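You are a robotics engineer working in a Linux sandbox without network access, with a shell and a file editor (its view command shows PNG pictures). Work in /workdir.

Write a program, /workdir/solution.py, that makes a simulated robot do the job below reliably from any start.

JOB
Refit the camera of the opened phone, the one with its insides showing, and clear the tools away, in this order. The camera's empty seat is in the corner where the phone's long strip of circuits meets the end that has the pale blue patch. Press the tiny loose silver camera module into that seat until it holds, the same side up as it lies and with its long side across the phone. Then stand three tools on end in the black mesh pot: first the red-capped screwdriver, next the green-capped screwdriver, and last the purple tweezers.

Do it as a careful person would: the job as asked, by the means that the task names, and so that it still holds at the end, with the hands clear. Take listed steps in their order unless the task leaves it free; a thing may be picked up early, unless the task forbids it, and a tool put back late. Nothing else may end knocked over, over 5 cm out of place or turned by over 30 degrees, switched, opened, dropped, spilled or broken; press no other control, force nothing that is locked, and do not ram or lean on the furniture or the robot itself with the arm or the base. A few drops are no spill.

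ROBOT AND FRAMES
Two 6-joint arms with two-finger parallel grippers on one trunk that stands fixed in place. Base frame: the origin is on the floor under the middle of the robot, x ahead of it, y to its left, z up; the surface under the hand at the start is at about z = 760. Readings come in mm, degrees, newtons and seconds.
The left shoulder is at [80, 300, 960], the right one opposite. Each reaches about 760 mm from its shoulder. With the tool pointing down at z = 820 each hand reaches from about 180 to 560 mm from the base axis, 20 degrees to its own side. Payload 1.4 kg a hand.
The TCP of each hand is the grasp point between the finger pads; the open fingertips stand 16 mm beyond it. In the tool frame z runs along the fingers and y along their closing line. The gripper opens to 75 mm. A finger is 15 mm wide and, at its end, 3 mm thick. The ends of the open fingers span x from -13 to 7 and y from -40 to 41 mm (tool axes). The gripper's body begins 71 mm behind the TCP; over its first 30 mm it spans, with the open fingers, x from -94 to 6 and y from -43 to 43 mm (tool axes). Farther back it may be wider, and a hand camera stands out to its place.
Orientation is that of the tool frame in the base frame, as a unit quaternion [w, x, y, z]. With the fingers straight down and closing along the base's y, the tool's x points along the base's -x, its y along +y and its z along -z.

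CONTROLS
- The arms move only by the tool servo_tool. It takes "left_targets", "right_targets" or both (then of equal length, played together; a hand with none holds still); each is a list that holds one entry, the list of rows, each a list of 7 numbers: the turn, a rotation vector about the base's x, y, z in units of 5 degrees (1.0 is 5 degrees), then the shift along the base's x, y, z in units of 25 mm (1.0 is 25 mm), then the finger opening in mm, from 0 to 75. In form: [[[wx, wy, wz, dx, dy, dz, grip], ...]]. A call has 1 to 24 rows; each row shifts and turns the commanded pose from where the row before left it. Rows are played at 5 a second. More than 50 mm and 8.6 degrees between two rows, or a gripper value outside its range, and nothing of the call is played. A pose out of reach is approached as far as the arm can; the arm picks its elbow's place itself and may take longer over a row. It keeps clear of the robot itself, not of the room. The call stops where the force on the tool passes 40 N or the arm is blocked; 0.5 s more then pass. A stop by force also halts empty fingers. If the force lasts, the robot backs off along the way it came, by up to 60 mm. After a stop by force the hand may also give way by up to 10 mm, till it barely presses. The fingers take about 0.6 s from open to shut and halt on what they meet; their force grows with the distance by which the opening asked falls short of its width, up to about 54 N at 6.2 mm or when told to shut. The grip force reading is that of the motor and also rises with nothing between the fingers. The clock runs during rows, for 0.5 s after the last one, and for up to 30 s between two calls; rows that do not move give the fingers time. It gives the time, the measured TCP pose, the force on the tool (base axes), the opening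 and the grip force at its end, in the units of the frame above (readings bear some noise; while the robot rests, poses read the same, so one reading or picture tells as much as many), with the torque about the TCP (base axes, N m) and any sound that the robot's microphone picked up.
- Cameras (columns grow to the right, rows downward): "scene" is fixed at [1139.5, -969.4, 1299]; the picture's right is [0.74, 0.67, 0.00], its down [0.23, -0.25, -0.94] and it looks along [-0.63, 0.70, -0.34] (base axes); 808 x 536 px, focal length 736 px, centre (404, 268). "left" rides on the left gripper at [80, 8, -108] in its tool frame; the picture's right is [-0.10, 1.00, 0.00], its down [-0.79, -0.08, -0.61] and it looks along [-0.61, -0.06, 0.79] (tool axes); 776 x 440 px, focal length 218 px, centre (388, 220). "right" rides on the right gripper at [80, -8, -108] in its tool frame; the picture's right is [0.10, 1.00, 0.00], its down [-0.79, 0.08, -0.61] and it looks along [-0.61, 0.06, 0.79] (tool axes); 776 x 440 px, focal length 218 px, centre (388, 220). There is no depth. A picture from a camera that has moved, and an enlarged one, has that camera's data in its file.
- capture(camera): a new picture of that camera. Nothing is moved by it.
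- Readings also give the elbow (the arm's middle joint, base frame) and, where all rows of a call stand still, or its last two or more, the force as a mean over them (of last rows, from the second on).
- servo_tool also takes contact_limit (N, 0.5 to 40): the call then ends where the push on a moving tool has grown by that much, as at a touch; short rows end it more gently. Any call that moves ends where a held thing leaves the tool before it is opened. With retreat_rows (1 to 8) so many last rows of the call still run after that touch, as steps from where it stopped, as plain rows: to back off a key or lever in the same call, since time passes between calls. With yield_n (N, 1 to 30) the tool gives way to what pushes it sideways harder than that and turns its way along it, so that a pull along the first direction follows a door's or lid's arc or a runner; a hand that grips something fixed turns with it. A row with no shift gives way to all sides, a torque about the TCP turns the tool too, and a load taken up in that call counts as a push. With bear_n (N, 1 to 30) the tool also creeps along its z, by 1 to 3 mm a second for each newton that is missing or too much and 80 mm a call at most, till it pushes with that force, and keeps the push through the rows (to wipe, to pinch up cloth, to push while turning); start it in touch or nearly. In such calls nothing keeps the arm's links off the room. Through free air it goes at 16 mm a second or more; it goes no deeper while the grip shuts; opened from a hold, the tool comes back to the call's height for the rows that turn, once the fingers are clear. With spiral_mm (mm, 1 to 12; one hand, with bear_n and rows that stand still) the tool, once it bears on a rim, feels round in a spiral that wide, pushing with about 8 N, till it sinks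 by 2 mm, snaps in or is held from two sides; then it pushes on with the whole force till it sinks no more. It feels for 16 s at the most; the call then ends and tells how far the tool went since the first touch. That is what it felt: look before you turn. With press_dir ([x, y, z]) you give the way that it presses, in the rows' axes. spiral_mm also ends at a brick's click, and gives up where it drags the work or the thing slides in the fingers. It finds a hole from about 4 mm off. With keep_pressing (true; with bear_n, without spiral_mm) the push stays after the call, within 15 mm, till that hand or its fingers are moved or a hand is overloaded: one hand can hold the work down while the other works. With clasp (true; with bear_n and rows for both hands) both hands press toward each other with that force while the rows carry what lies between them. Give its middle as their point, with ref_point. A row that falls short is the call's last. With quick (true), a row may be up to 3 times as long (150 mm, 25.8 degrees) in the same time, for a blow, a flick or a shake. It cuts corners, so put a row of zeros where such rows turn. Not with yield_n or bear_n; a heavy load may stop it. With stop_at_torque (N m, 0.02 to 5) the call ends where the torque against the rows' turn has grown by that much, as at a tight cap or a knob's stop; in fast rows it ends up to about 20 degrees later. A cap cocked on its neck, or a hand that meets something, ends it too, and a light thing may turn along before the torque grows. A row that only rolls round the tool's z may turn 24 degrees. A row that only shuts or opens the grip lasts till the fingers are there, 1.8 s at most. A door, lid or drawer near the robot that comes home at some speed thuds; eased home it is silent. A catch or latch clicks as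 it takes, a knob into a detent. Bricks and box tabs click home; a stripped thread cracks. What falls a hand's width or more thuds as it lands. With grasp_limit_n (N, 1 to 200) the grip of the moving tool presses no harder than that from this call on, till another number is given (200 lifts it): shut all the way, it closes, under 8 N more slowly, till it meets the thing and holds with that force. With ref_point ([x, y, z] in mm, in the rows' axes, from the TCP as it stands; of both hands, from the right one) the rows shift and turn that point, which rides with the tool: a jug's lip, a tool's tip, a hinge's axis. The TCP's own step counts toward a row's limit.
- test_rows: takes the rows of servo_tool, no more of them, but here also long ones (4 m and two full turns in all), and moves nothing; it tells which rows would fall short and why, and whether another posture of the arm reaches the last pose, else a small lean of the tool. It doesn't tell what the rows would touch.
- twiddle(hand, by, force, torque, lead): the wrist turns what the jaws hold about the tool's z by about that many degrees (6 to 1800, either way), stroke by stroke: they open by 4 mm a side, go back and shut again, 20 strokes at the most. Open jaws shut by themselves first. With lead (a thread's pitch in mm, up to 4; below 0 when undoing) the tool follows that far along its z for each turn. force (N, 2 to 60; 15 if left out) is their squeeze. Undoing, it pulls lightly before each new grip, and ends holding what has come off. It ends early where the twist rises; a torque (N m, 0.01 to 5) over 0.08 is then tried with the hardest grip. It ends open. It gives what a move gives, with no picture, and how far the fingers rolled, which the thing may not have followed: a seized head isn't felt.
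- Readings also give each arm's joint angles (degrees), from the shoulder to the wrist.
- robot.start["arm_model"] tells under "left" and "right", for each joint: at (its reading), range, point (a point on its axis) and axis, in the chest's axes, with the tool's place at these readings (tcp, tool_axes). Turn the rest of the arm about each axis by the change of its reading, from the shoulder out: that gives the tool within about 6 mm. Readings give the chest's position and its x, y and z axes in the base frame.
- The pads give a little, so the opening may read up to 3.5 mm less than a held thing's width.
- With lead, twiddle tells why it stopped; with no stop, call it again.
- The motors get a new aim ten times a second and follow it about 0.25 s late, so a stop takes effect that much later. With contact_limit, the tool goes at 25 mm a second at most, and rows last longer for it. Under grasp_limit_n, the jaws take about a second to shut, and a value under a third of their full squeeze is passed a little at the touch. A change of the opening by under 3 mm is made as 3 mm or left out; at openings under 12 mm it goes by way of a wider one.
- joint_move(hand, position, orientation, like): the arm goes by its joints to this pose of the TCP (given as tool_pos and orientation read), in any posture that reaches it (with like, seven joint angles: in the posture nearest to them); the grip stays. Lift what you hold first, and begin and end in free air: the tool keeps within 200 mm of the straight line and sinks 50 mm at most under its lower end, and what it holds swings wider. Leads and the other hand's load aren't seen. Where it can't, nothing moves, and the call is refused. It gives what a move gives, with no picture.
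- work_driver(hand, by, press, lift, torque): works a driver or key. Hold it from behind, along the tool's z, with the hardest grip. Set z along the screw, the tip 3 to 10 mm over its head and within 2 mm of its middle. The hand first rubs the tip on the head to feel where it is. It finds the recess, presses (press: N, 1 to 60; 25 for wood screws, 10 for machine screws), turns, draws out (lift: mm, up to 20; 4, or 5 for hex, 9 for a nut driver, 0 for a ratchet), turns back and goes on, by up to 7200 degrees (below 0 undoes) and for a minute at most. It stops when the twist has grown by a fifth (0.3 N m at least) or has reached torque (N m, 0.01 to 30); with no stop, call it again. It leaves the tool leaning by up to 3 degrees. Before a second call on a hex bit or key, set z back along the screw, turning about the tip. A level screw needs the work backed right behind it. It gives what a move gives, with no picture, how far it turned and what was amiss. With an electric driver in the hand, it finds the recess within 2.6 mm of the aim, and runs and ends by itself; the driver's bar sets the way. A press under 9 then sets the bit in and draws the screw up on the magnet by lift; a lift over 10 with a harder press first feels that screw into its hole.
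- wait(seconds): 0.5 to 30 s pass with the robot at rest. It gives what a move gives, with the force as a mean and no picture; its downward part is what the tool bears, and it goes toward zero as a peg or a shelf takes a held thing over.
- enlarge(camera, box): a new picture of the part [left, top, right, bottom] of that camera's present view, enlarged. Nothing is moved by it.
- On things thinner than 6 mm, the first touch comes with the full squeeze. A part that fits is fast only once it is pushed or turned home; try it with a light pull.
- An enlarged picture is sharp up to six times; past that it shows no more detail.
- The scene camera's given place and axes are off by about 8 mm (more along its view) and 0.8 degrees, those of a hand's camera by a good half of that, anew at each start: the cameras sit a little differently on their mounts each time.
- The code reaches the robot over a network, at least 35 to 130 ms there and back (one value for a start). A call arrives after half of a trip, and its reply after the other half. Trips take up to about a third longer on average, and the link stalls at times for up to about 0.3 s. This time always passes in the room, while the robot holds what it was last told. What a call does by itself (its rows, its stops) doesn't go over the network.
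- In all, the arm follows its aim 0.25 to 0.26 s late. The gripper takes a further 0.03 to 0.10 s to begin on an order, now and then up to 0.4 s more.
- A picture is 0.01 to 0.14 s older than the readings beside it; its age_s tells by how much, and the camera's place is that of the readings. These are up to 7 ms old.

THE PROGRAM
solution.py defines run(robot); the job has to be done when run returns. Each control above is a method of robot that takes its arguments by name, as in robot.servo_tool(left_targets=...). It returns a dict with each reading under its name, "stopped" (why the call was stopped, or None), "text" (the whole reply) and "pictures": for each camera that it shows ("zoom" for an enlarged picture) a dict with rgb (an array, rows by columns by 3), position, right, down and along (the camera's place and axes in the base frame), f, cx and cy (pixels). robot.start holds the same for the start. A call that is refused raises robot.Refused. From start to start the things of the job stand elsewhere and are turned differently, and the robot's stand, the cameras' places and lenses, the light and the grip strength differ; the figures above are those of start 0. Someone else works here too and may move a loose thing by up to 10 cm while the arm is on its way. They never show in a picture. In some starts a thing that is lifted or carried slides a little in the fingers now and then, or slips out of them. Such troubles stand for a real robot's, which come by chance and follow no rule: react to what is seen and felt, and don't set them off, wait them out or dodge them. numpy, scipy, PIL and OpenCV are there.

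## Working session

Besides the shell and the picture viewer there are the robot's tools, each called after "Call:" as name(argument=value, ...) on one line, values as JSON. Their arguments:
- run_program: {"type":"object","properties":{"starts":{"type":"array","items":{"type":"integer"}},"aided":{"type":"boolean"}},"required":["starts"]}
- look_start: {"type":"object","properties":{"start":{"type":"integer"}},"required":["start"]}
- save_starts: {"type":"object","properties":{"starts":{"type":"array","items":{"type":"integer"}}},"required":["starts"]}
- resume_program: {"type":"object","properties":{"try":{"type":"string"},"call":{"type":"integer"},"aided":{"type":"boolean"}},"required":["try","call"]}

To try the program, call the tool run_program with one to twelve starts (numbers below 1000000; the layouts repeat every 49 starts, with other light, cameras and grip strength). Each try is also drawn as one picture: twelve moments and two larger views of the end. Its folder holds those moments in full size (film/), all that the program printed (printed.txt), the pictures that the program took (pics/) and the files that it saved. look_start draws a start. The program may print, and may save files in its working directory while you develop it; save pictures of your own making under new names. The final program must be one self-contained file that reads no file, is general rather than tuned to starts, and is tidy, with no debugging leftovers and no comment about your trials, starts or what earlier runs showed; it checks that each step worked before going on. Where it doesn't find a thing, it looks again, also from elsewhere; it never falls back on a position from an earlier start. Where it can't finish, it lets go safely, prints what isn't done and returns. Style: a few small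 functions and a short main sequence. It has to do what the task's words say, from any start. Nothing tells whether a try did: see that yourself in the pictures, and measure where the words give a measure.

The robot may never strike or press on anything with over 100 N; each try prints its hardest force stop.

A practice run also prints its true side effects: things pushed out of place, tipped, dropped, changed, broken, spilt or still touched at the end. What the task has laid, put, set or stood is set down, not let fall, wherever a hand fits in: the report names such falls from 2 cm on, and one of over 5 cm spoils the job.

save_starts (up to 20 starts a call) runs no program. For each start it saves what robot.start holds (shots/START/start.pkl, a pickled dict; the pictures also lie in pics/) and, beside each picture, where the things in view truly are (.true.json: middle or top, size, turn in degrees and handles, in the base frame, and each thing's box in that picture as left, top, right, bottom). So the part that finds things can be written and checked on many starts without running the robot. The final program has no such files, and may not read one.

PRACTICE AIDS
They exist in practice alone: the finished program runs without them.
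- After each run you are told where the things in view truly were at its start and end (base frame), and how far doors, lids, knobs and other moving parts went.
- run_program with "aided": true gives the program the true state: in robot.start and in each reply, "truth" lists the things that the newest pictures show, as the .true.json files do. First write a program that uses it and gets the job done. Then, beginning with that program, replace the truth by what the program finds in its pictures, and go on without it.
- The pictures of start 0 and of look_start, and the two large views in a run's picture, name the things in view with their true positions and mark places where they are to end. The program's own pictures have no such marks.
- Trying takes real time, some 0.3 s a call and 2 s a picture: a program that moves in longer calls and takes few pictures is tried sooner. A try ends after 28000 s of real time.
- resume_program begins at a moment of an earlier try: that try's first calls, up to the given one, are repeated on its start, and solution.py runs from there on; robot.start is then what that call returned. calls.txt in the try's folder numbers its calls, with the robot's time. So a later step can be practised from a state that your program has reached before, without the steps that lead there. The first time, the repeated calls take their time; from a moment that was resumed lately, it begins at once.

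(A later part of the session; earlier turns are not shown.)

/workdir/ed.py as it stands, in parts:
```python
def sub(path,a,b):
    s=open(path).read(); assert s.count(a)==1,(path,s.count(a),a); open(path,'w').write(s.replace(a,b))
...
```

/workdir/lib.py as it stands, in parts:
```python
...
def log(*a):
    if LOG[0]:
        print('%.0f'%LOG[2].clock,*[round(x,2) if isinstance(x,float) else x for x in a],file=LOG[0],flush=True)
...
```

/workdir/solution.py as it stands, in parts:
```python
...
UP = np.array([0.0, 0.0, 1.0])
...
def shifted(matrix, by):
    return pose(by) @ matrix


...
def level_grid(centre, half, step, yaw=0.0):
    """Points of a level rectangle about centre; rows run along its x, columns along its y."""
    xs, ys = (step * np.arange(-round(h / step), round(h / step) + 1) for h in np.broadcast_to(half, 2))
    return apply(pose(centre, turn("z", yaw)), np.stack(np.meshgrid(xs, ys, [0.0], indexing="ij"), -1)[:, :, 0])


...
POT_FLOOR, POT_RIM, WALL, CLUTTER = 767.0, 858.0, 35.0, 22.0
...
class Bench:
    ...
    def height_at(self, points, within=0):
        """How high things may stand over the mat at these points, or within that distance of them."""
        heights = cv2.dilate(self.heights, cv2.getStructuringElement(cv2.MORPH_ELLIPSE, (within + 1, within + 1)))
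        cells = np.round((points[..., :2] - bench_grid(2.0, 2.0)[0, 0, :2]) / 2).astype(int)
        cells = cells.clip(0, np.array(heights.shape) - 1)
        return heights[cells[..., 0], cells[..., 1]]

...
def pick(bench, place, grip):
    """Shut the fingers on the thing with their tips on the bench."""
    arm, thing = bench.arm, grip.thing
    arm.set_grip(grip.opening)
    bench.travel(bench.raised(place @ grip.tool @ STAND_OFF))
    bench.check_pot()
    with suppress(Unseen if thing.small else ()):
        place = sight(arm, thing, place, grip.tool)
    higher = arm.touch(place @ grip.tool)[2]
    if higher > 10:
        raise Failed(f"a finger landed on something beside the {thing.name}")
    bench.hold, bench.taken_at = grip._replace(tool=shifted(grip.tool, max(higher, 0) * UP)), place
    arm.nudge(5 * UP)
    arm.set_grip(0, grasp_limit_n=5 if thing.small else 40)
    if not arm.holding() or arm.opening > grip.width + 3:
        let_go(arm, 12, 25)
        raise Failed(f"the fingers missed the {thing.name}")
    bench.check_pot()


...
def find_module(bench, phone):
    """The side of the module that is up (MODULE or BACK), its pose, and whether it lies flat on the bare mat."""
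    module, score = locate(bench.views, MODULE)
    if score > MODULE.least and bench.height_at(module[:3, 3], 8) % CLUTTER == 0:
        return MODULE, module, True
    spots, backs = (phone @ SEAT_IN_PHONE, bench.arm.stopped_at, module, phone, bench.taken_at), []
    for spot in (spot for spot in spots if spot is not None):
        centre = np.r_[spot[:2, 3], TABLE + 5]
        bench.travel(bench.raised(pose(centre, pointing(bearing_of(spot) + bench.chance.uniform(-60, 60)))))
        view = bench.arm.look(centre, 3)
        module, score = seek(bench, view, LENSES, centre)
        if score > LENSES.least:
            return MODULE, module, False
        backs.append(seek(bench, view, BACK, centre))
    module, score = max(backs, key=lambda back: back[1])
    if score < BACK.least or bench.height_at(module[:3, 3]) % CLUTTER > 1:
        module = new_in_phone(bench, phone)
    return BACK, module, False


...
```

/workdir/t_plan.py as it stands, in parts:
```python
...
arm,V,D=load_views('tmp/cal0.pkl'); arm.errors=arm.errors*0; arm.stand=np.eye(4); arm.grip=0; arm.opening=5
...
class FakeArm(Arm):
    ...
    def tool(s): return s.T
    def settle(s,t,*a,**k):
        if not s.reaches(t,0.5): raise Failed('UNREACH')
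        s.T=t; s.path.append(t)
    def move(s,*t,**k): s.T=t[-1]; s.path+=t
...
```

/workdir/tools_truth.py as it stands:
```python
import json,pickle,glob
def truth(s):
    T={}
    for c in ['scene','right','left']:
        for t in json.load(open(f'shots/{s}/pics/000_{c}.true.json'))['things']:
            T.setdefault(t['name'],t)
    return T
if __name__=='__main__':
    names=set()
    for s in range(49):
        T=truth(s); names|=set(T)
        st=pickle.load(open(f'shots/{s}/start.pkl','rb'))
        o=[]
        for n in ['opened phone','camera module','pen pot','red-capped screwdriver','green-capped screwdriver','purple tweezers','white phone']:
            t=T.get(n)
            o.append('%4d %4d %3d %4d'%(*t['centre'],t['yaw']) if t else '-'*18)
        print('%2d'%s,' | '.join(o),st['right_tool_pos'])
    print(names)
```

```bash
cd /workdir && cat src/d_find.py src/e_bench.py
```

```text
# ---------------------------------------------------------------- finding things

MAT, STEEL, BOARD = (75, 85, 105), (185, 187, 190), (52, 52, 50)
FLOOR, LENS, PURPLE = (140, 146, 152), (30, 30, 32), (185, 110, 220)


def tint(*weights):
    """A cue that mixes red, green and blue on a scale where the light's strength and colour only add a constant."""
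    return lambda image, step: cv2.GaussianBlur(np.float32(np.log(image + 12.0) @ weights), (3, 3), 0.7)


lightness, redness, greenness, warmth = tint(0.33, 0.33, 0.33), tint(1, -1, 0), tint(-0.5, 1, -0.5), tint(0.5, 0.5, -1)


def outlines(image, step):
    """A cue for edges and thin lines, be they light or dark."""
    return cv2.GaussianBlur(np.sqrt(np.hypot(*np.gradient(lightness(image, step)))), None, 1.5 / step)


class Thing:
    """A thing as seen from above: the height of its face, the box that is compared, its cues and painted patches.

    A patch is (x from, x to, y from, y to, corner radius, colour); a tool's working end points along its +x.
    The relief tells by such rectangles how high the thing stands in the fingers' way.
    """

    def __init__(self, name, height, half, cues, patches, yaws=360, least=0.6):
        self.name, self.height, self.half, self.cues, self.patches = name, height, half, cues, patches
        self.step, self.least, self.small = min(2.7, np.sqrt(np.prod(half)) / 13), least, max(half) < 20
        self.yaws = np.arange(0, yaws, 100 * self.step / max(half))
        self.relief = [(-half[0] - 3, half[0] + 3, -half[1] - 2, half[1] + 2, 1)]

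    def drawn(self, step):
        spots = level_grid([0, 0, 0], self.half, step)[..., :2]
        image = np.zeros(spots.shape[:2] + (3,)) + MAT
        for x0, x1, y0, y1, radius, colour in self.patches:
            beyond = np.abs(spots - [(x0 + x1) / 2, (y0 + y1) / 2]) - [(x1 - x0) / 2 - radius, (y1 - y0) / 2 - radius]
            distance = np.linalg.norm(np.maximum(beyond, 0), axis=2) + np.minimum(beyond.max(2), 0) - radius
            image += np.clip(0.5 - distance / (1.5 * step), 0, 1)[..., None] * (colour - image)
        return image


def screwdriver(name, cap, cue):
    return Thing(name, 7, (68, 12), (lightness, cue), [
        (37, 63, -1.2, 1.2, 0, (110, 110, 110)), (10, 38, -3.8, 3.8, 0, STEEL), (-54, 22, -4.7, 4.7, 0, STEEL),
        (-63, -52, -9.7, 9.7, 4, cap)])


PHONE = Thing("phone", 3, (82, 42), (lightness, outlines), [
    (-77.5, 77.5, -37, 37, 9, STEEL), (-75.5, 75.5, -35, 35, 7, FLOOR), (-60.5, 48, 13.5, 34, 0, BOARD),
    (48.5, 74.5, -33, 34, 3, BOARD), (-75.5, -53.5, -32, 6, 1, BOARD), (-73.6, -61.3, 10.2, 27.8, 0, BOARD),
    (-25.5, -2, 15, 33, 0, STEEL), (2.5, 14.5, 26, 33, 0, FLOOR), (-38.5, -18.5, -14, 7, 4, (155, 170, 195)),
    (-71.5, -62.5, -13, -1, 0, STEEL), (-60.5, -57, -29, -10, 0, FLOOR), (53.5, 67.5, 13, 25, 0, (165, 140, 105)),
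    (50.5, 58.5, -7, 4, 0, FLOOR), (67.5, 74.5, -4, 6, 0, FLOOR)], least=0.5)
PHONE.relief = [(-84, 84, -44, 44, 1), (-78, 78, -38, 38, 7), (-74, 74, -34, 34, 1.5), (-59, 74, 13, 34, 4.5),
                (48, 74, -34, 34, 4.5), (-74, -53, -34, 8, 4.5)]
SEAT_IN_PHONE = pose([-68.5, 19, 0], turn("z", 90))
SEAT = Thing("seat", 1, (10.4, 7.2), (lightness,), [
    (-20, 20, -20, 20, 0, FLOOR), (-8.8, 8.8, -6.15, 6.15, 0, BOARD)], yaws=180)
MODULE = Thing("camera module", 3, (12, 9), (lightness, warmth), [
    (-8, 8, -5, 5, 0.8, (140, 138, 135)), (-6.7, -1.3, -2.7, 2.7, 2.7, LENS), (1.3, 6.7, -2.7, 2.7, 2.7, LENS)],
    yaws=180, least=0.56)
LENSES = Thing("camera module", 3, (7.6, 4.4), (lightness,), MODULE.patches, yaws=180, least=0.78)
BACK = Thing("camera module", 3, (10, 7), (lightness, warmth), [(-8, 8, -5, 5, 0.3, (170, 170, 175))],
             yaws=180, least=0.86)
POT = Thing("pot", 6, (50, 50), (warmth,), [
    (-40, 40, -40, 40, 40, (45, 44, 41)), (-36, 36, -36, 36, 36, (60, 59, 55))], yaws=1, least=0.72)
RED = screwdriver("red-capped screwdriver", (175, 45, 55), redness)
GREEN = screwdriver("green-capped screwdriver", (110, 165, 70), greenness)
TWEEZERS = Thing("pair of purple tweezers", 5, (68, 12), (outlines, greenness), [
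    (0, 42, -5.5, -3, 0, BOARD), (0, 42, 3, 5.5, 0, BOARD), (40, 60, -3, 3, 0, BOARD),
    (-64, -50, -3.3, 3.3, 3.3, PURPLE), (-57, -40, -5.3, 5.3, 5, PURPLE), (-47, 0, -7.3, 7.3, 7, PURPLE),
    (-10, 7, -6.2, 6.2, 2, PURPLE)])


def mosaic(views, grid):
    """The median of the colours that the views show at a grid of points."""
    samples = np.sort([view.sample(grid) for view in views], axis=0)
    count = np.isfinite(samples).sum(0, keepdims=True)
    return (np.take_along_axis(samples, (count - 1) // 2, 0) + np.take_along_axis(samples, count // 2, 0))[0] / 2


def likeness(image, template):
    seen = np.isfinite(image)
    return max(0.0, np.corrcoef(image[seen], template[seen])[0, 1]) if seen.mean() > 0.3 else 0.0


def search(views, thing, centre, reach, yaws):
    """The pose within reach of centre, at one of the yaws, at which the views look most like the thing."""
    step = thing.step
    grid = level_grid(centre, reach + max(thing.half), step)
    seen, drawn = mosaic(views, grid), thing.drawn(step)
    seen = np.where(np.isfinite(seen), seen, np.nanmedian(seen, axis=(0, 1)))
    pairs = [(cue(seen, step), cue(drawn, step)) for cue in thing.cues]
    middle, best = (len(seen) - 1) / 2, (-1.0, pose(centre))
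    for yaw in yaws:
        spin = cv2.getRotationMatrix2D((middle, middle), -yaw, 1)
        scores = [cv2.matchTemplate(cv2.warpAffine(image, spin, image.shape, borderMode=cv2.BORDER_REPLICATE), template,
                                    cv2.TM_CCOEFF_NORMED).clip(0) for image, template in pairs]
        _, score, _, corner = cv2.minMaxLoc(np.prod(scores, axis=0))
        if score > best[0]:
            offset = step * (np.array(corner[::-1]) + (np.array(drawn.shape[:2]) - 1) / 2 - middle)
            best = score, pose(grid.mean((0, 1)), turn("z", yaw)) @ pose([*offset, 0])
    return best[1]


def refine(views, thing, guess):
    """The pose near guess that fits the views best, and how well it does (1 at most)."""
    step = max(thing.half) / 80
    templates, flat = [cue(thing.drawn(step), step) for cue in thing.cues], level_grid([0, 0, 0], thing.half, step)

    def moved(x):
        return guess @ pose([x[0], x[1], 0], turn("z", np.degrees(x[2] / max(thing.half))))

    def misfit(x):
        seen = mosaic(views, apply(moved(x), flat))
        scores = [likeness(cue(seen, step), template) for cue, template in zip(thing.cues, templates)]
        return -np.prod(scores) ** (1 / len(scores))

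    options = dict(initial_simplex=2 * step * np.r_[np.zeros((1, 3)), np.eye(3)], xatol=step / 10, fatol=1e-3)
    best = minimize(misfit, np.zeros(3), method="Nelder-Mead", options=options)
    return moved(best.x), -best.fun


def locate(views, thing, centre=None, reach=250.0):
    """The thing's pose and its score, at any yaw and anywhere on the bench unless a centre is given."""
    centre = MIDDLE + thing.height * UP if centre is None else centre
    return refine(views, thing, search(views, thing, centre, reach, thing.yaws))


def confirm(view, thing, expected, least, reach=9.0):
    """The exact pose of a thing that has to be seen about where it is expected."""
    place, score = refine([view], thing, search([view], thing, expected[:3, 3], reach, [yaw_of(expected)]))
    log("confirm", thing.name, fmt(np.linalg.inv(expected) @ place), score)  #D
    dump([view], "confirm")  #D
    if score < least or np.linalg.norm((place - expected)[:3, 3]) > 1.5 * reach:
        raise Unseen(f"the {thing.name} is not where it should be")
    return place


# ---------------------------------------------------------------- the bench and the room on it

POT_FLOOR, POT_RIM, WALL, CLUTTER = 767.0, 858.0, 35.0, 22.0
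POT_WALL = np.array([[*turn("z", angle)[:2, 0] * 39, z]
                     for angle in range(0, 360, 8) for z in np.linspace(POT_FLOOR, POT_RIM, 12)])
OVERVIEW = [(350, -370, 935, -10, 0), (350, -160, 935, 20, 0), (430, -260, 935, 0, 10),
            (530, -370, 945, -10, 25), (530, -170, 945, 15, 25)]
# What the log of red, green and blue must exceed the mat's by, in each of two mixes, to count as a tool's colour.
COLOURS = {RED: [(1.7, -1.7, 0), (1.4, 0, -1.4)], GREEN: [(-9, 9, 0), (0, 2.5, -2.5)],
           TWEEZERS: [(3.5, -3.5, 0), (0, -4.5, 4.5)]}


@cache
def hand_faces(opening):
    return [ConvexHull(part).equations for part in hand_parts(opening)]


def gap(tool, opening, points):
    """The least distance between the hand and the points."""
    near = apply(np.linalg.inv(tool), points)
    return min((near @ faces[:, :3].T + faces[:, 3]).max(1).min() for faces in hand_faces(opening))


def clutter_in(views):
    """A map of the bench in 2 mm cells: 0 where the mat is bare, else 1."""
    seen = mosaic(views, bench_grid(2.0, 2.0))
    cues = [cue(seen, 2) for cue in (lightness, redness, warmth)]
    light, red, warm = (cue - np.nanmedian(cue[40:-40, 50:-50]) for cue in cues)
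    edges = cv2.morphologyEx(np.nan_to_num(light), cv2.MORPH_GRADIENT, np.ones((3, 3))) > 0.25
    return cv2.medianBlur(np.uint8(~((np.hypot(red, warm) < 0.11) & (light < 0.55)) | edges), 5)


def tools_in(views, pot):
    """The tools whose colour all views show at one spot about the pot's rim, each with that spot."""
    spots = np.array([level_grid([*pot[:2, 3], z], 54, 2.0) for z in range(848, 892, 2)])
    seen = np.log(np.array([[view.sample(layer) for layer in spots] for view in views]) + 12.0)
    seen -= np.nanmedian(np.log(mosaic(views, bench_grid(2.0, 8.0)) + 12.0), axis=(0, 1))
    shown, found = np.isfinite(seen[..., 0]).sum(0), {}
    for thing, mixes in COLOURS.items():
        coloured = maximum_filter((seen @ np.transpose(mixes)).min(-1) > 1, (1, 3, 3, 3)).sum(0)
        there = spots[(coloured >= 2) & (coloured > 0.7 * shown)]
        log("   in pot", thing.name, len(there), there.mean(0) if len(there) else "")  #D
        if len(there) > 50:
            found[thing] = np.median(there, axis=0)
    return found


class Bench:
    """What the latest pictures tell of the bench, and ways of the hand over it."""

    def __init__(self, arm):
        self.arm, self.views, self.heights, self.pot, self.standing = arm, [], None, None, {}
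        self.pot_foot, self.level, self.hold, self.taken_at = None, POT_RIM + 15, None, None
        self.chance, self.potted, self.bare_phone = np.random.default_rng(0), None, None

    def look_over(self):
        """Take new pictures of the whole bench, each time from slightly different places."""
        self.views, scene = [], None
        for x, y, z, yaw, pitch in OVERVIEW[::self.chance.choice([1, -1])]:
            dx, dy, spin = self.chance.uniform(-20, 20, 3)
            self.travel(self.raised(pose([x + dx, y + dy, z], pointing(yaw + spin, pitch))))
            self.views.append(self.arm.look())
            scene = scene or SceneView(self.arm)
        dump(self.views, "over")  #D
        self.heights, self.pot = np.float32(CLUTTER * clutter_in(self.views)), self.find(POT)
        self.standing, self.pot_foot = tools_in(self.views, self.pot), self.foot_of_pot(scene, 8.0)
        log("foot seen", np.isfinite(self.pot_foot).mean())  #D

    def find(self, thing):
        place, score = locate(self.views, thing)
        log("find", thing.name, fmt(place), score)  #D
        if score < thing.least:
            raise Failed(f"the {thing.name} is not to be seen")
        return place

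    def foot_of_pot(self, scene, margin):
        """The warmth of colour that the fixed camera shows where the pot was found."""
        dump([scene], "scene")  #D
        return cv2.GaussianBlur(warmth(scene.sample(level_grid(self.pot[:3, 3], 66, 2.0), margin), 2), (9, 9), 2)

    def pot_moved(self):
        """Whether the blue mat now shows where the pot stood."""
        bared = (self.pot_foot - self.foot_of_pot(SceneView(self.arm), 0.0) > 0.1).sum()
        log("pot bared", bared)  #D
        return bared > 350

    def check_pot(self):
        if self.pot_moved():
            raise Failed("the pot has been moved")

    def mark(self, thing, place):
        """Put the relief of a thing that was found on the map of heights."""
        x, y, _ = np.moveaxis(apply(np.linalg.inv(place), bench_grid(2.0, 2.0)), -1, 0)
        unmarked = self.heights % CLUTTER == 0
        for x0, x1, y0, y1, height in thing.relief:
            self.heights[unmarked & (x0 < x) & (x < x1) & (y0 < y) & (y < y1)] = height

    def height_at(self, points, within=0):
        """How high things may stand over the mat at these points, or within that distance of them."""
        heights = cv2.dilate(self.heights, cv2.getStructuringElement(cv2.MORPH_ELLIPSE, (within + 1, within + 1)))
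        cells = np.round((points[..., :2] - bench_grid(2.0, 2.0)[0, 0, :2]) / 2).astype(int)
        cells = cells.clip(0, np.array(heights.shape) - 1)
        return heights[cells[..., 0], cells[..., 1]]

    def room_beside(self, tool, opening):
        """How far the hand stays from the pot and the wall."""
        to_wall = WALL - apply(tool, np.vstack(hand_parts(opening)))[:, 1].max()
        return min(to_wall, gap(tool, opening, POT_WALL + [*self.pot[:2, 3], 0]))

    def room(self, tool, opening):
        """How far the hand stays from the pot, the wall and the low things on the bench; negative out of reach."""
        if not self.arm.reaches(tool, 8.0):
            return -99.0
        over_bench = apply(tool, np.vstack(hand_parts(opening)[2:]))[:, 2].min() - TABLE
        return min(self.room_beside(tool, opening), over_bench - 16)

    def load(self):
        """Points of the held thing's underside, in the tool frame."""
        underside = level_grid(-self.hold.thing.height * UP, np.subtract(self.hold.thing.half, 4), 8.0)
        return apply(np.linalg.inv(self.hold.tool), underside.reshape(-1, 3))

    def raised(self, tool, level=None):
        """The pose lifted until the hand and its load are over that level, and drawn in as far as the arm needs."""
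        points = np.vstack(hand_parts(0) + ([self.load()] if self.arm.holding() else []))
        tool = shifted(tool, UP * max(0.0, (level or self.level) - apply(tool, points)[:, 2].min()))
        outward = turn("z", bearing_of(tool))[:, 0]
        drawn_in = (shifted(tool, by * outward) for by in sorted(range(-120, 120, 5), key=abs))
        return next((drawn for drawn in drawn_in if self.arm.reaches(drawn)), tool)

    def cruising(self, tool):
        """The pose raised for travel; further with a long tool, whose tip dips while it is turned upright."""
        if not self.arm.holding() or self.hold.thing.small:
            return self.raised(tool)
        return self.raised(tool, self.level + 20 + 20 * abs((tool @ np.linalg.inv(self.hold.tool))[2, 0]))

    def travel(self, goal):
        """Up, across and down, high over all things."""
        for stop in (self.cruising(self.arm.tool()), self.cruising(goal), goal):
            self.arm.settle(stop, 7.0, 3)

    def routes(self, start, goal):
        """Curved ways between two poses; first those that are short and lead most over bare mat."""
        share = np.linspace(0, 1, 25)[:, None]
        bends = self.chance.normal(0, 1, (2, 1500, 1, 3)) * np.linspace(0, 110, 1500)[:, None, None] * [1, 1, 0]
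        bends = 3 * share * (1 - share) * bends
        curves = (1 - share) * (start[:3, 3] + bends[0]) + share * (goal[:3, 3] + bends[1])
        lengths = np.linalg.norm(np.diff(curves, axis=1), axis=2)
        costs = (lengths * (1 + 3 * np.sqrt(self.height_at(curves[:, 1:], 10)))).sum(1)
        spin = spin_between(start, goal)
        for curve in curves[np.argsort(costs)[np.unique(np.geomspace(1, 700, 30).astype(int)) - 1]]:
            for turned in np.clip([1.3 * share, 3 * share, 3 * share - 2], 0, 1)[..., 0]:
                yield [pose(spot, turn("z", (part - 1) * spin) @ goal[:3, :3]) for spot, part in zip(curve, turned)]

    def lifts_for(self, route):
        """How far each pose of the route must rise for the hand and its load to clear all things; may be infinite."""
        load = self.load()
        swept = np.array([apply(tool, load) for tool in route])
        if np.linalg.norm(swept[..., :2] - self.pot[:2, 3], axis=-1).min() < 44:
            return np.full(len(route), np.inf)
        lifts = (TABLE + self.height_at(swept, 10) + 3 - swept[..., 2]).max(1).clip(0)
        for index, tool in enumerate(route):
            lifts[index] = next((lift for lift in np.arange(lifts[index], 60, 12)
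                                 if self.room(shifted(tool, lift * UP), round(self.arm.opening)) > 5), np.inf)
            if np.isinf(lifts[index]):
                break
        return maximum_filter(lifts, 5)

    def carry(self, goal):
        """Bring the load over the goal low, so that it can't fall far, but with room for a long tool's end to droop."""
        level = TABLE + (15 if self.hold.thing.small else 65)
        up, over = (self.raised(tool, level) for tool in (self.arm.tool(), goal))
        least, best = np.inf, None
        for rank, route in enumerate(self.routes(up, over)):
            if rank < least and rank + (lifts := self.lifts_for(route)).sum() / 2 < least:
                least, best = rank + lifts.sum() / 2, [shifted(tool, lift * UP) for tool, lift in zip(route, lifts)]
        if best is None:
            log("carry high")  #D
            return self.travel(self.raised(goal))
        log("carry", least, fmt(goal), "lifts", np.array([b[2, 3] - up[2, 3] for b in best[::2]]).round())  #D
        self.arm.settle(best[0], 1.5, 4)
        self.arm.move(*best[2::2])


# ---------------------------------------------------------------- planning

# A way to take a thing from above: the pose of the tool in the thing's frame, with the fingertips on the bench.
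Grip = namedtuple("Grip", "thing tool along pitch width opening cost")
# From a grip to where the camera sees that spot in front of the fingertips: from above, and from close beside it.
STAND_OFF, BESIDE = pose([-4, 0, -30]), pose([-12, 0, -4])


def grips_of(thing, flat=True, lean=0):
    """All ways to take the thing; a module that doesn't lie flat on the mat is also taken off its middle."""
    if thing.small:
        holds = [(along, spin, 16 if spin % 180 else 10)
                 for along in ((0,) if flat else (0, -6, 6)) for spin in (0, 90, 180, 270)]
    else:
        holds = [(along, spin, 15 if thing is TWEEZERS else 9.5) for along in (-30, -5, 22) for spin in (0, 180)]
    pitches = (-20, -10) * thing.small + (0, 10, 20, 30, 36, 42)
    grips = []
    for (along, spin, width), pitch in product(holds, pitches):
        tips = turn("z", spin % 180) @ [along, 0, (1.0 if pitch else 0.0) + abs(lean) / 4 - thing.height]
        tool = pose(tips, pointing(spin, pitch, lean)) @ pose([-min(6, pitch / 5), 0, -16])
        cost = abs(pitch) / 4 + 2 * abs(lean) + (0 if flat else abs(along) / 2 + (16 - width))
        grips.append(Grip(thing, tool, along, pitch, width, round(width + (12 if flat else 8)), cost))
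    return grips


# The module is tipped onto its long edge by taking it with the hand pitched forward and letting go pitched backward.
TIPPING = next(grip for grip in grips_of(BACK) if grip.pitch == 42 and grip.width == 16)
TIPPED = pose([0, -1, 5], pointing(90, -35)) @ pose([-6, 0, -16])


def hand_cost(bench, place, grip, way_in=STAND_OFF):
    """How awkward it is to hold the thing at that place; infinite where the hand can't be."""
    tool = place @ grip.tool
    room = bench.room(tool, grip.opening)
    if room < 6 or bench.room(tool @ way_in, grip.opening) < 7:
        return np.inf
    to_tools = min([gap(tool, grip.opening, [top]) for top in bench.standing.values()], default=99.0)
    stretch, toward_wall = (40 - joints_of(tool)[2]) / 1.5, (tool[1, 3] - 100 * tool[1, 0] + 20) / 10
    return np.clip([20 - room, 20 - to_tools, stretch, toward_wall], 0, None).sum()


def grip_cost(bench, place, grip):
    """The cost of taking the thing there, which grows where the fingers may land on something beside it."""
    fingers = [(x, side * (grip.opening / 2 + y), 16) for x in range(-12, 8, 3) for y in (0, 3, 6) for side in (-1, 1)]
    ledges = bench.height_at(apply(place @ grip.tool, fingers)) - (place[2, 3] - TABLE - grip.thing.height)
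    return hand_cost(bench, place, grip) + grip.cost + 40 * np.clip(ledges / 2 - 0.5, 0, 1).mean()


def cheapest(bench, choices):
    """The choice of (cost, ...) that costs least, with a little chance in it so that a second try differs."""
    possible = [choice for choice in choices if np.isfinite(choice[0])]
    return min(possible, key=lambda choice: choice[0] + bench.chance.uniform(0, 2), default=None)


def bare_spots(bench, thing, place):
    """(cost, pose) in which the thing could lie clear of all else: first those near it and far from the mat's edge."""
    around = level_grid([0, 0, 0], (thing.half[0] + 25, 45), 5.0).reshape(-1, 3)
    under = (np.abs(around[:, :2]) < (thing.half[0] + 8, 18)).all(1)
    edge = bench_grid(2.0, 2.0)[np.argmax((bench.heights[:, 70:-70] > 0).mean(1) < 0.6), 0, 0]
    spots = [pose([x, y, TABLE + thing.height], turn("z", yaw) @ place[:3, :3])
             for x, y, yaw in product(range(280, 621, 15), range(-420, -79, 15), range(0, 360, 20))]
    costs = [np.linalg.norm(spot[:3] - place[:3], axis=0) @ [1, 0, 0, 0.05] + max(0.0, edge + 110 - spot[0, 3]) / 5
             for spot in spots]
    for index in np.argsort(costs):
        heights = bench.height_at(apply(spots[index], around))
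        if heights[under].max() <= 1:
            yield costs[index] + 40 * heights.clip(0, 1).mean(), spots[index]


def turning_cost(grip, place, goal):
    """The cost of the hand's turn on a low carry, during which its body sweeps far over the bench."""
    return (spin_between(place @ grip.tool, goal @ grip.tool) / 45) ** 2 if grip.thing.small else 0.0


def regrip_cost(bench, onward, spot):
    """The cost of going on from the spot with the best of the onward (grip, goal)."""
    return min(hand_cost(bench, spot, grip) + grip.cost + turning_cost(grip, spot, goal) for grip, goal in onward)


def tipping_cost(bench, spot):
    """The cost of tipping the module over at the spot, which brings the hand's body down close to the bench."""
    under_body = bench.height_at(apply(spot, level_grid([0, 72, 0], (48, 72), 4.0)))
    if under_body.max() > 7 or not bench.arm.reaches(spot @ TIPPED, 8.0) or bench.room_beside(spot @ TIPPED, 28) < 15:
        return np.inf
    return hand_cost(bench, spot, TIPPING) + 5 * under_body.mean()


def first_grips(bench, thing, place, flat):
    """(cost, grip) of the best ways to take the thing where it lies; for a tool the hand may lean off the pot."""
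    grips = [grip for lean in ((0,) if thing.small else (0, -15, 15)) for grip in grips_of(thing, flat, lean)]
    first = [(cost + bench.chance.uniform(0, 2 if flat else 8), grip) for grip in grips
             if np.isfinite(cost := grip_cost(bench, place, grip))]
    return sorted(first, key=lambda choice: choice[0])[:30]


def plan_laying(bench, thing, place, first, cost_after):
    """One of the first (cost, grip), and a bare spot near the place for which cost_after(spot) is low."""
    choices = []
    for far, spot in bare_spots(bench, thing, place):
        if np.isfinite(later := far + cost_after(spot)):
            choice = cheapest(bench, [(cost + hand_cost(bench, spot, grip) + later, grip, spot)
                                      for cost, grip in first])
            choices += [choice] if choice else []
        if len(choices) == 60:
            break
    if not choices:
        raise Failed(f"the hand has no room to move the {thing.name}")
    return cheapest(bench, choices)[1:]


def endings(bench, thing, place, goals):
    """(cost, grip, goal) for each grip in which the hand fits at one of the goals (cost, pose), the best first."""
    way_in, most_pitch = (BESIDE, 10) if thing.small else (STAND_OFF, 20)
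    ends = [cheapest(bench, [(cost + hand_cost(bench, goal, grip, way_in) + turning_cost(grip, place, goal), grip, goal)
                             for cost, goal in goals]) for grip in grips_of(thing) if grip.pitch <= most_pitch]
    if not any(ends):
        raise Failed(f"the hand can't bring the {thing.name} to its place")
    return sorted(filter(None, ends), key=lambda end: end[0] + end[1].cost)


def plan(bench, thing, place, goals, flat):
    """A grip, one of the goals and True; or, where the grip has to change on the way, a grip, a spot and False."""
    ends = endings(bench, thing, place, goals)
    # A hand that is pitched backward runs out of reach in a wide turn.
    direct = cheapest(bench, [(cost + grip_cost(bench, place, grip), grip, goal) for cost, grip, goal in ends
                              if grip.pitch >= 0 or turning_cost(grip, place, goal) < 7])
    if direct and flat:
        return *direct[1:], True
    onward = partial(regrip_cost, bench, [end[1:] for end in ends[:4]])
    return *plan_laying(bench, thing, place, first_grips(bench, thing, place, flat), onward), False
```

```bash
cd /workdir && cat ed.py && cat build.sh final.sh && cat t_plan.py && ls runs/063_start371 runs/064_start371 | head -40
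```

```text
def sub(path,a,b):
    s=open(path).read(); assert s.count(a)==1,(path,s.count(a),a); open(path,'w').write(s.replace(a,b))
def between(path,a,b,new):
    s=open(path).read(); i=s.index(a); j=s.index(b,i) if b else len(s); open(path,'w').write(s[:i]+new+s[j:])
A,B,C,D,E,F='src/a_geometry.py','src/b_arm.py','src/c_calibrate.py','src/d_find.py','src/e_bench.py','src/f_job.py'
#!/bin/bash
# dev build: library parts + dev helpers + stdin
cd /workdir; cat src/[a-y]_*.py src/dev.py > lib.py; cat lib.py - > solution.py
#!/bin/bash
# final build: the parts without their #D lines
cd /workdir; cat src/[a-y]_*.py | grep -v '#D$' > solution.py
from lib import *
import lib
from tools_truth import truth
arm,V,D=load_views('tmp/cal0.pkl'); arm.errors=arm.errors*0; arm.stand=np.eye(4); arm.grip=0; arm.opening=5
G=bench_grid(2.0,2.0)
def boxmask(c,yaw,hx,hy):
    l=apply(np.linalg.inv(pose([*c[:2],762],turn('z',yaw))),G); return (np.abs(l[...,0])<hx)&(np.abs(l[...,1])<hy)
def scene(s):
    T=truth(s); m=T['camera module']['centre']; dx,dy=m[0]-440,m[1]+170
    P={PHONE:pose([*T['opened phone']['centre'][:2],763],turn('z',T['opened phone']['yaw'])),MODULE:pose([*m[:2],763],turn('z',8)),
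       RED:pose([382+dx,-267+dy,767],turn('z',-173)),GREEN:pose([386+dx,-310+dy,767],turn('z',-173)),
       TWEEZERS:pose([*T['purple tweezers']['centre'][:2],765],turn('z',T['purple tweezers']['yaw'])),POT:pose([*T['pen pot']['centre'][:2],766])}
    fixed=(G[...,0]<243+dx)|(G[...,0]>700+dx)|boxmask([461+dx,-494+dy],-3,120,82)|boxmask([530+dx,-368+dy],0,55,55)|boxmask([443+dx,-325+dy],26,58,8)|boxmask([363+dx,-310+dy],42,45,10)|boxmask([410+dx,30+dy],0,80,80)
    return P,fixed
def clutter(P,fixed,gone=()):
    c=fixed.copy()
    for t,p in P.items():
        if t not in gone: c|=boxmask(p[:3,3],yaw_of(p),*{PHONE:(80,40),MODULE:(10,7),POT:(42,42)}.get(t,(65,9)))
    return np.uint8(c)
class FakeArm(Arm):
    def __init__(s): s.errors=arm.errors; s.stand=np.eye(4); s.grip=0; s.opening=12; s.T=None; s.path=[]
    def tool(s): return s.T
    def settle(s,t,*a,**k):
        if not s.reaches(t,0.5): raise Failed('UNREACH')
        s.T=t; s.path.append(t)
    def move(s,*t,**k): s.T=t[-1]; s.path+=t
def test(s,P,fixed,things,draw=None):
    a=FakeArm(); b=Bench(a); b.pot=P[POT]; o=[]; gone=[]; im=None
    for th,lean in things:
        place=P[th]; r=''; t0=time.time()
        seat=P[PHONE]@SEAT_IN_PHONE
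        goals=[(0,seat@pose(9*UP,turn('z',sp))) for sp in (0,180)] if th is MODULE else places_in_pot(b,lean)
        try:
            for k in range(3):
                b.heights=np.float32(CLUTTER*clutter({**P,th:place},fixed,gone))
                if th is MODULE:
                    b.mark(PHONE,P[PHONE])
                    if b.height_at(place[:3,3],8)%CLUTTER: r+='NOTFLAT'
                b.mark(th,place)
                if im is None: im=cv2.resize(np.uint8(np.sqrt(b.heights)*40),None,fx=2,fy=2,interpolation=0)
                g,goal,direct=plan(b,th,place,goals,True); b.hold=g
                r+='%s(a%d w%d p%d c%d)'%('D' if direct else 'R',g.along,g.width,g.pitch,grip_cost(b,place,g))
                if not direct or th is MODULE:
                    t1=time.time(); a.T=place@g.tool; a.path=[]; t=goal@g.tool
                    b.carry(b.raised(t@pose([-12,0,-4]),TABLE+15) if direct else t)
                    pts=np.array([(p@np.linalg.inv(g.tool))[:3,3] for p in a.path]); r+='L%d/%d/%d/%d'%(pts[0,2]-th.height-760,pts[:,2].mean()-th.height-760,pts[:,2].max()-th.height-760,pts[-1,2]-th.height-760)+'s%.0f'%spin_between(place@g.tool,t)
                    if th is MODULE: cv2.polylines(im,[np.int32(pts[:,1::-1]-G[0,0,1::-1])],False,255,2)
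                if direct:
                    if th is not MODULE:
                        a.T=place@g.tool; b.travel(b.raised(goal@g.tool)); dd=np.linalg.norm((b.cruising(place@g.tool)-place@g.tool)[:2,3]); r+=' UP%d'%dd if dd>40 else ''; u=b.raised(goal@g.tool); d=np.linalg.norm((u-goal@g.tool)[:2,3]); b.level=912
                        if d>1 or not a.reaches(u): r+=' DRAWN%d'%d
                    break
                place=goal
        except Failed as e: r+='FAIL '+str(e)
        o.append(r+(' %ds'%(time.time()-t0) if time.time()-t0>15 else '')); gone.append(th)
    cv2.imwrite('tmp/route%02d.png'%s,im[30:500,170:560][::-1,::-1])
    print(s,' | '.join(o),flush=True)
if __name__=='__main__':
    for s in eval(sys.argv[1]):
        P,fixed=scene(s); test(s,P,fixed,[(MODULE,0),(RED,40),(GREEN,-40),(TWEEZERS,0)])
runs/063_start371:
calls.txt
film
film.png
pics
printed.txt
solution.py

runs/064_start371:
calls.txt
film
film.png
printed.txt
solution.py
```

```bash
cd /workdir && cat src/dev.py; cat tmp/res355.txt; head -c 2500 runs/062_start371/printed.txt; ls runs | sed 's/_start.*//' | uniq -c | tail -40
```

```text
# ---- dev helpers
import pickle,sys,time
np.set_printoptions(precision=2,suppress=True,linewidth=200)
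def dump_views(name,views,**k):
    pickle.dump(dict(views=[dict(rgb=v.rgb,joints=v.joints,opening=v.opening,lens=v.lens) for v in views],errors=views[0].arm.errors,stand=views[0].arm.stand,**k),open(name,'wb'))
def load_views(name):
    D=pickle.load(open(name,'rb')); arm=Arm.__new__(Arm); arm.errors=D['errors']; arm.stand=D.get('stand',np.eye(4)); V=[]
    for d in D['views']:
        v=View.__new__(View); v.__dict__.update(d); v.arm=arm; V.append(v)
    return arm,V,D
def resumed(robot,name):
    robot.start['pictures']=robot.capture(camera='right')['pictures']
    a0,V,D=load_views(name); arm=Arm(robot); arm.errors,arm.stand=a0.errors,a0.stand; arm.grip=float(round(arm.opening)); arm.look()
    for v in V: v.arm=arm
    return arm,V
def fmt(T): 
    R=T[:3,:3]; return '%s yaw %.1f'%(T[:3,3],yaw_of(T))
KNOWN=('clock','left_','right_tool_pos','right_orientation','right_wrist_force','right_mean force','right_torque','right_gripper','right_joint angles','right_elbow','right joints allow','chest ','truth')
def odd(reply): return [l[:200] for l in reply['text'].split('\n') if not l.startswith(KNOWN)]
LOG=[None,0,None]
def log(*a):
    if LOG[0]:
        print('%.0f'%LOG[2].clock,*[round(x,2) if isinstance(x,float) else x for x in a],file=LOG[0],flush=True)
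def dump(views,tag):
    if LOG[0]: LOG[1]+=1; dump_views('v%03d_%s.pkl'%(LOG[1],tag),views); log('dump',LOG[1],tag)
def start_log(arm): LOG[0]=open('log.txt','w'); LOG[2]=arm; watch_truth(arm.robot)
_enl=[None]
def watch_truth(robot):
    enlarge=robot.enlarge
    def spy(**k):
        r=enlarge(**k)
        try:
            T=r.get('truth') or []
            if isinstance(T,dict): T=T.get('things',[])
            for t in T:
                if t['name'] in ('camera module','opened phone'): log('   TRUE',t['name'],t['centre'],t.get('yaw'),t.get('tilt'),t.get('foot_top_z'))
        except Exception as e: log('   truth?',repr(e))
        return r
    try: robot.enlarge=spy
    except Exception as e: log('no spy',repr(e))
def run(robot):
    robot.start['pictures']=robot.capture(camera='right')['pictures']
    SURVEY[:]=[(x,y,max(z,935),*a) for x,y,z,*a in SURVEY]
    bench=Bench(Arm(robot)); bench.level=POT_FLOOR+145; start_log(bench.arm)
    learn_arm(bench)
    print(keep_trying(bench,stand_in_pot,TWEEZERS,0))
    withdraw(bench)
Trying again: the camera module has not snapped in
Trying again: the seat is not where it should be
Trying again: the seat is not where it should be
Trying again: the seat is not where it should be
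Trying again: the fingers missed the camera module
Trying again: the seat is not where it should be
Trying again: the seat is not where it should be
Trying again: the seat is not where it should be
Trying again: the seat is not where it should be
The job is done.
     12 025
     12 026
      1 027
      1 028
      1 029
      1 030
     12 031
     12 032
      1 033
      1 034
      1 035
      1 036
      4 037
      1 038
      1 039
      4 040
     12 041
      2 042
      1 043
      1 044
      1 045
      4 046
      1 047
     12 048
     12 049
      1 050
      1 051
      1 052
     12 053
      1 054
      1 055
      1 056
      1 057
     12 058
      1 059
      1 060
      3 061
     12 062
      1 063
      1 064
```

```bash
cd /workdir && python - <<'E'
from ed import *
sub(E,"""        self.arm.settle(best[0], 1.5, 4)
        self.arm.move(*best[2::2])
""","""        self.arm.settle(best[0], 1.5, 4)
        # The hand may sink as the joints' friction turns round; each leg makes up for that.
        for leg in (best[:3], best[2:7], best[6:15], best[14:]):
            surplus = max(0.0, (self.arm.tool() - leg[0])[2, 3])
            log("   leg", (self.arm.tool() - leg[0])[:3, 3])  #D
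            self.arm.move(*(shifted(tool, surplus * UP) for tool in leg[2::2]))
        log("   leg end", (self.arm.tool() - best[-1])[:3, 3])  #D
""")
sub(F,"bench.height_at(module[:3, 3], 8) % CLUTTER == 0:","not (bench.height_at(level_grid(module[:3, 3], 4, 2.0)) % CLUTTER).any():")
sub(F,"arm.opening > grip.width + 3:","arm.opening > grip.width + 1.2:")
E
sed -i 's/if b.height_at(place\[:3,3\],8)%CLUTTER: r+=/if (b.height_at(level_grid(place[:3,3],4,2.0))%CLUTTER).any(): r+=/' t_plan.py
./build.sh </dev/null; ./final.sh; awk 'length>120' solution.py
grep -l "confirm seat" runs/*/log.txt | wc -l; grep -h -A1 "confirm seat" runs/032_start294/log.txt | head; ls runs/063_start371/pics | head -30; cat runs/063_start371/printed.txt | head -30; sed -n 125,165p runs/062_start371/calls.txt | cut -c1-150
```

```text
83
160_zoom.json
160_zoom.png
161_right.json
161_right.png
[456.3, -147.6, 782.6] [26.3, 47.8, 0.0, 82.9, 49.1, 89.7, -64.6]
Traceback (most recent call last):
  File "solution.py", line 5, in run
    print(r['right_tool_pos'],r['right_wrist_force'])
          ~^^^^^^^^^^^^^^^^^^
KeyError: 'right_tool_pos'
125 178.6 s servo_tool
126 180.4 s servo_tool
127 181.2 s servo_tool
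128 183.4 s servo_tool
129 183.4 s capture
130 184.5 s servo_tool
131 185.2 s servo_tool
132 190.4 s servo_tool
133 191.1 s servo_tool
134 191.9 s servo_tool
135 192.9 s wait
136 193.0 s enlarge
137 194.0 s servo_tool
138 194.8 s servo_tool
139 195.6 s servo_tool
140 196.3 s servo_tool
141 197.1 s servo_tool
142 197.8 s servo_tool
143 198.6 s servo_tool
144 200.0 s servo_tool
145 201.3 s servo_tool
146 202.1 s servo_tool
147 203.1 s wait
148 203.1 s enlarge
149 205.0 s servo_tool
150 206.4 s servo_tool
151 207.9 s servo_tool
152 208.9 s servo_tool
153 209.9 s wait
154 210.0 s enlarge
155 211.1 s servo_tool
156 211.9 s servo_tool
157 212.7 s servo_tool
158 213.4 s servo_tool
159 215.2 s servo_tool
160 217.8 s servo_tool
161 220.3 s servo_tool
162 222.9 s servo_tool
163 225.8 s servo_tool
164 227.0 s servo_tool
165 227.9 s servo_tool
```

```bash
cd /workdir && (python t_plan.py "range(0,49,2)" > tmp/p0.txt 2>&1 & python t_plan.py "range(1,49,2)" > tmp/p1.txt 2>&1; wait); cat tmp/p0.txt tmp/p1.txt | sort -n | cut -c1-70 | head -60; grep -c . tmp/p0.txt tmp/p1.txt; grep -h "NOTFLAT\|FAIL" tmp/p0.txt tmp/p1.txt
```

```text
0 D(a0 w16 p0 c13)L15/15/15/15s-134 | R(a22 w9 p0 c0)L65/65/65/65s80D(
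1 D(a0 w16 p-10 c15)L15/15/15/15s-53 | R(a22 w9 p0 c0)L65/65/65/65s0D(
2 R(a0 w16 p-20 c15)L15/15/15/15s0D(a0 w16 p0 c0)L15/15/15/15s-60 | R(
3 R(a0 w10 p36 c16)L15/15/15/15s-80D(a0 w10 p0 c0)L15/16/25/25s3 | D(a
4 D(a0 w16 p-20 c11)L15/15/15/15s-64 | R(a22 w9 p0 c0)L65/65/65/65s40D
5 D(a0 w16 p-20 c6)L15/15/15/15s-11 | D(a-30 w9 p10 c8) | D(a-30 w9 p0
6 D(a0 w16 p-10 c2)L15/15/15/15s-1 | D(a-30 w9 p10 c2) | D(a-30 w9 p0 
7 D(a0 w16 p0 c1)L15/15/15/15s38 | D(a-30 w9 p10 c7) | D(a-30 w9 p0 c4
8 D(a0 w16 p0 c0)L15/15/15/15s4 | D(a-30 w9 p0 c0) | D(a-30 w9 p0 c0) 
9 D(a0 w16 p0 c5)L15/15/15/15s-44 | D(a-30 w9 p0 c0) | D(a-30 w9 p0 c0
10 R(a0 w16 p-20 c14)L15/15/15/15s40D(a0 w10 p0 c1)L15/15/15/15s-43 | 
11 D(a0 w16 p-10 c2)L15/15/15/15s-98 | D(a-30 w9 p10 c5) | D(a-30 w9 p
12 R(a0 w10 p36 c19)L15/15/15/15s-0D(a0 w16 p0 c0)L15/15/15/15s12 | D(
13 D(a0 w16 p0 c0)L15/15/15/15s-99 | D(a-30 w9 p10 c3) | D(a-30 w9 p0 
14 D(a0 w16 p-10 c14)L15/15/15/15s-14 | D(a-30 w9 p10 c13) | D(a-30 w9
15 D(a0 w16 p0 c0)L15/20/39/39s83 | D(a-30 w9 p10 c2) | D(a-30 w9 p0 c
16 D(a0 w16 p-10 c4)L15/15/15/15s2 | D(a-30 w9 p0 c0) | D(a-30 w9 p0 c
17 D(a0 w16 p0 c12)L15/16/25/25s-1 | D(a-30 w9 p0 c0) | D(a-30 w9 p0 c
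18 D(a0 w16 p0 c12)L15/15/15/15s-84 | D(a-30 w9 p0 c6) | D(a-30 w9 p0 
19 R(a0 w10 p36 c10)L15/15/15/15s80D(a0 w10 p0 c0)L15/15/15/15s-7 | D(
20 D(a0 w16 p0 c0)L15/15/15/15s-99 | D(a-30 w9 p10 c14) | D(a-30 w9 p1
21 R(a0 w16 p-20 c9)L15/15/15/15s-20D(a0 w10 p0 c0)L15/15/15/15s9 | D(
22 R(a0 w10 p36 c18)L15/15/15/15s-80D(a0 w10 p0 c0)L15/15/15/15s-14 | 
23 R(a0 w16 p-10 c6)L15/15/15/15s20D(a0 w10 p10 c2)L15/15/15/15s-21 | 
24 D(a0 w16 p0 c0)L15/15/15/15s-17 | D(a-30 w9 p0 c1) | D(a-30 w9 p0 c
25 D(a0 w16 p0 c2)L15/15/15/15s-4 | D(a-30 w9 p0 c0) | D(a-30 w9 p0 c0
26 D(a0 w16 p0 c0)L15/15/15/15s-24 | D(a-30 w9 p0 c0) | D(a-30 w9 p0 c
27 D(a0 w16 p-20 c6)L15/15/15/15s63 | D(a-30 w9 p0 c0) | D(a-30 w9 p0 
28 R(a0 w16 p-20 c7)L15/15/15/15s40D(a0 w10 p0 c0)L15/15/15/15s44 | D(
29 D(a0 w16 p-20 c8)L15/15/15/15s52 | D(a-30 w9 p0 c0) | D(a-30 w9 p0 
30 D(a0 w16 p-10 c13)L15/15/15/15s-68 | D(a-30 w9 p10 c14) | D(a-30 w9
31 D(a0 w16 p-20 c16)L15/16/25/25s65 | R(a22 w9 p0 c0)L65/65/65/65s0D(
32 R(a0 w10 p36 c20)L15/15/15/15s-80D(a0 w10 p0 c0)L15/15/15/15s-12 | 
33 D(a0 w16 p-20 c14)L15/15/15/15s-102 | R(a22 w9 p0 c0)L65/65/65/65s-
34 D(a0 w16 p0 c1)L15/15/15/15s-90 | D(a-30 w9 p10 c13) | D(a-30 w9 p0
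35 D(a0 w16 p10 c14)L15/15/15/15s-78 | D(a-30 w9 p10 c3) | D(a-30 w9 p
36 D(a0 w16 p-10 c12)L15/15/15/15s59 | D(a-30 w9 p0 c0) | D(a-30 w9 p0
37 R(a0 w16 p-20 c13)L15/15/15/15s20D(a0 w16 p0 c0)L15/15/15/15s-38 | 
38 D(a0 w16 p0 c0)L15/15/15/15s73 | D(a-30 w9 p0 c0) | D(a-30 w9 p0 c0
39 R(a0 w16 p-20 c14)L15/15/15/15s40D(a0 w10 p0 c1)L15/15/15/15s43 | R
40 D(a0 w16 p0 c0)L15/15/15/15s-69 | D(a-30 w9 p10 c4) | D(a-30 w9 p0 
41 D(a0 w16 p-10 c16)L15/15/15/15s8 | D(a-30 w9 p10 c12) | D(a-30 w9 p
42 D(a0 w16 p10 c2)L15/17/25/25s-10 | D(a-30 w9 p10 c2) | D(a-30 w9 p0
43 D(a0 w16 p-10 c3)L15/15/15/15s-17 | D(a-30 w9 p10 c4) | D(a-30 w9 p
44 R(a0 w10 p36 c22)L15/15/15/15s80D(a0 w10 p0 c0)L15/15/15/15s1 | R(a
45 D(a0 w16 p0 c8)L15/15/15/15s75 | D(a-30 w9 p0 c6) | D(a-30 w9 p0 c0
46 D(a0 w16 p-20 c18)L15/15/15/15s-1 | D(a-30 w9 p0 c5) | D(a-30 w9 p0
47 D(a0 w16 p10 c8)L15/15/15/15s79 | D(a-30 w9 p0 c0) | D(a-30 w9 p0 c
48 D(a0 w16 p0 c1)L15/15/15/15s57 | D(a-30 w9 p0 c2) | D(a-30 w9 p0 c0
tmp/p0.txt:25
tmp/p1.txt:24
```

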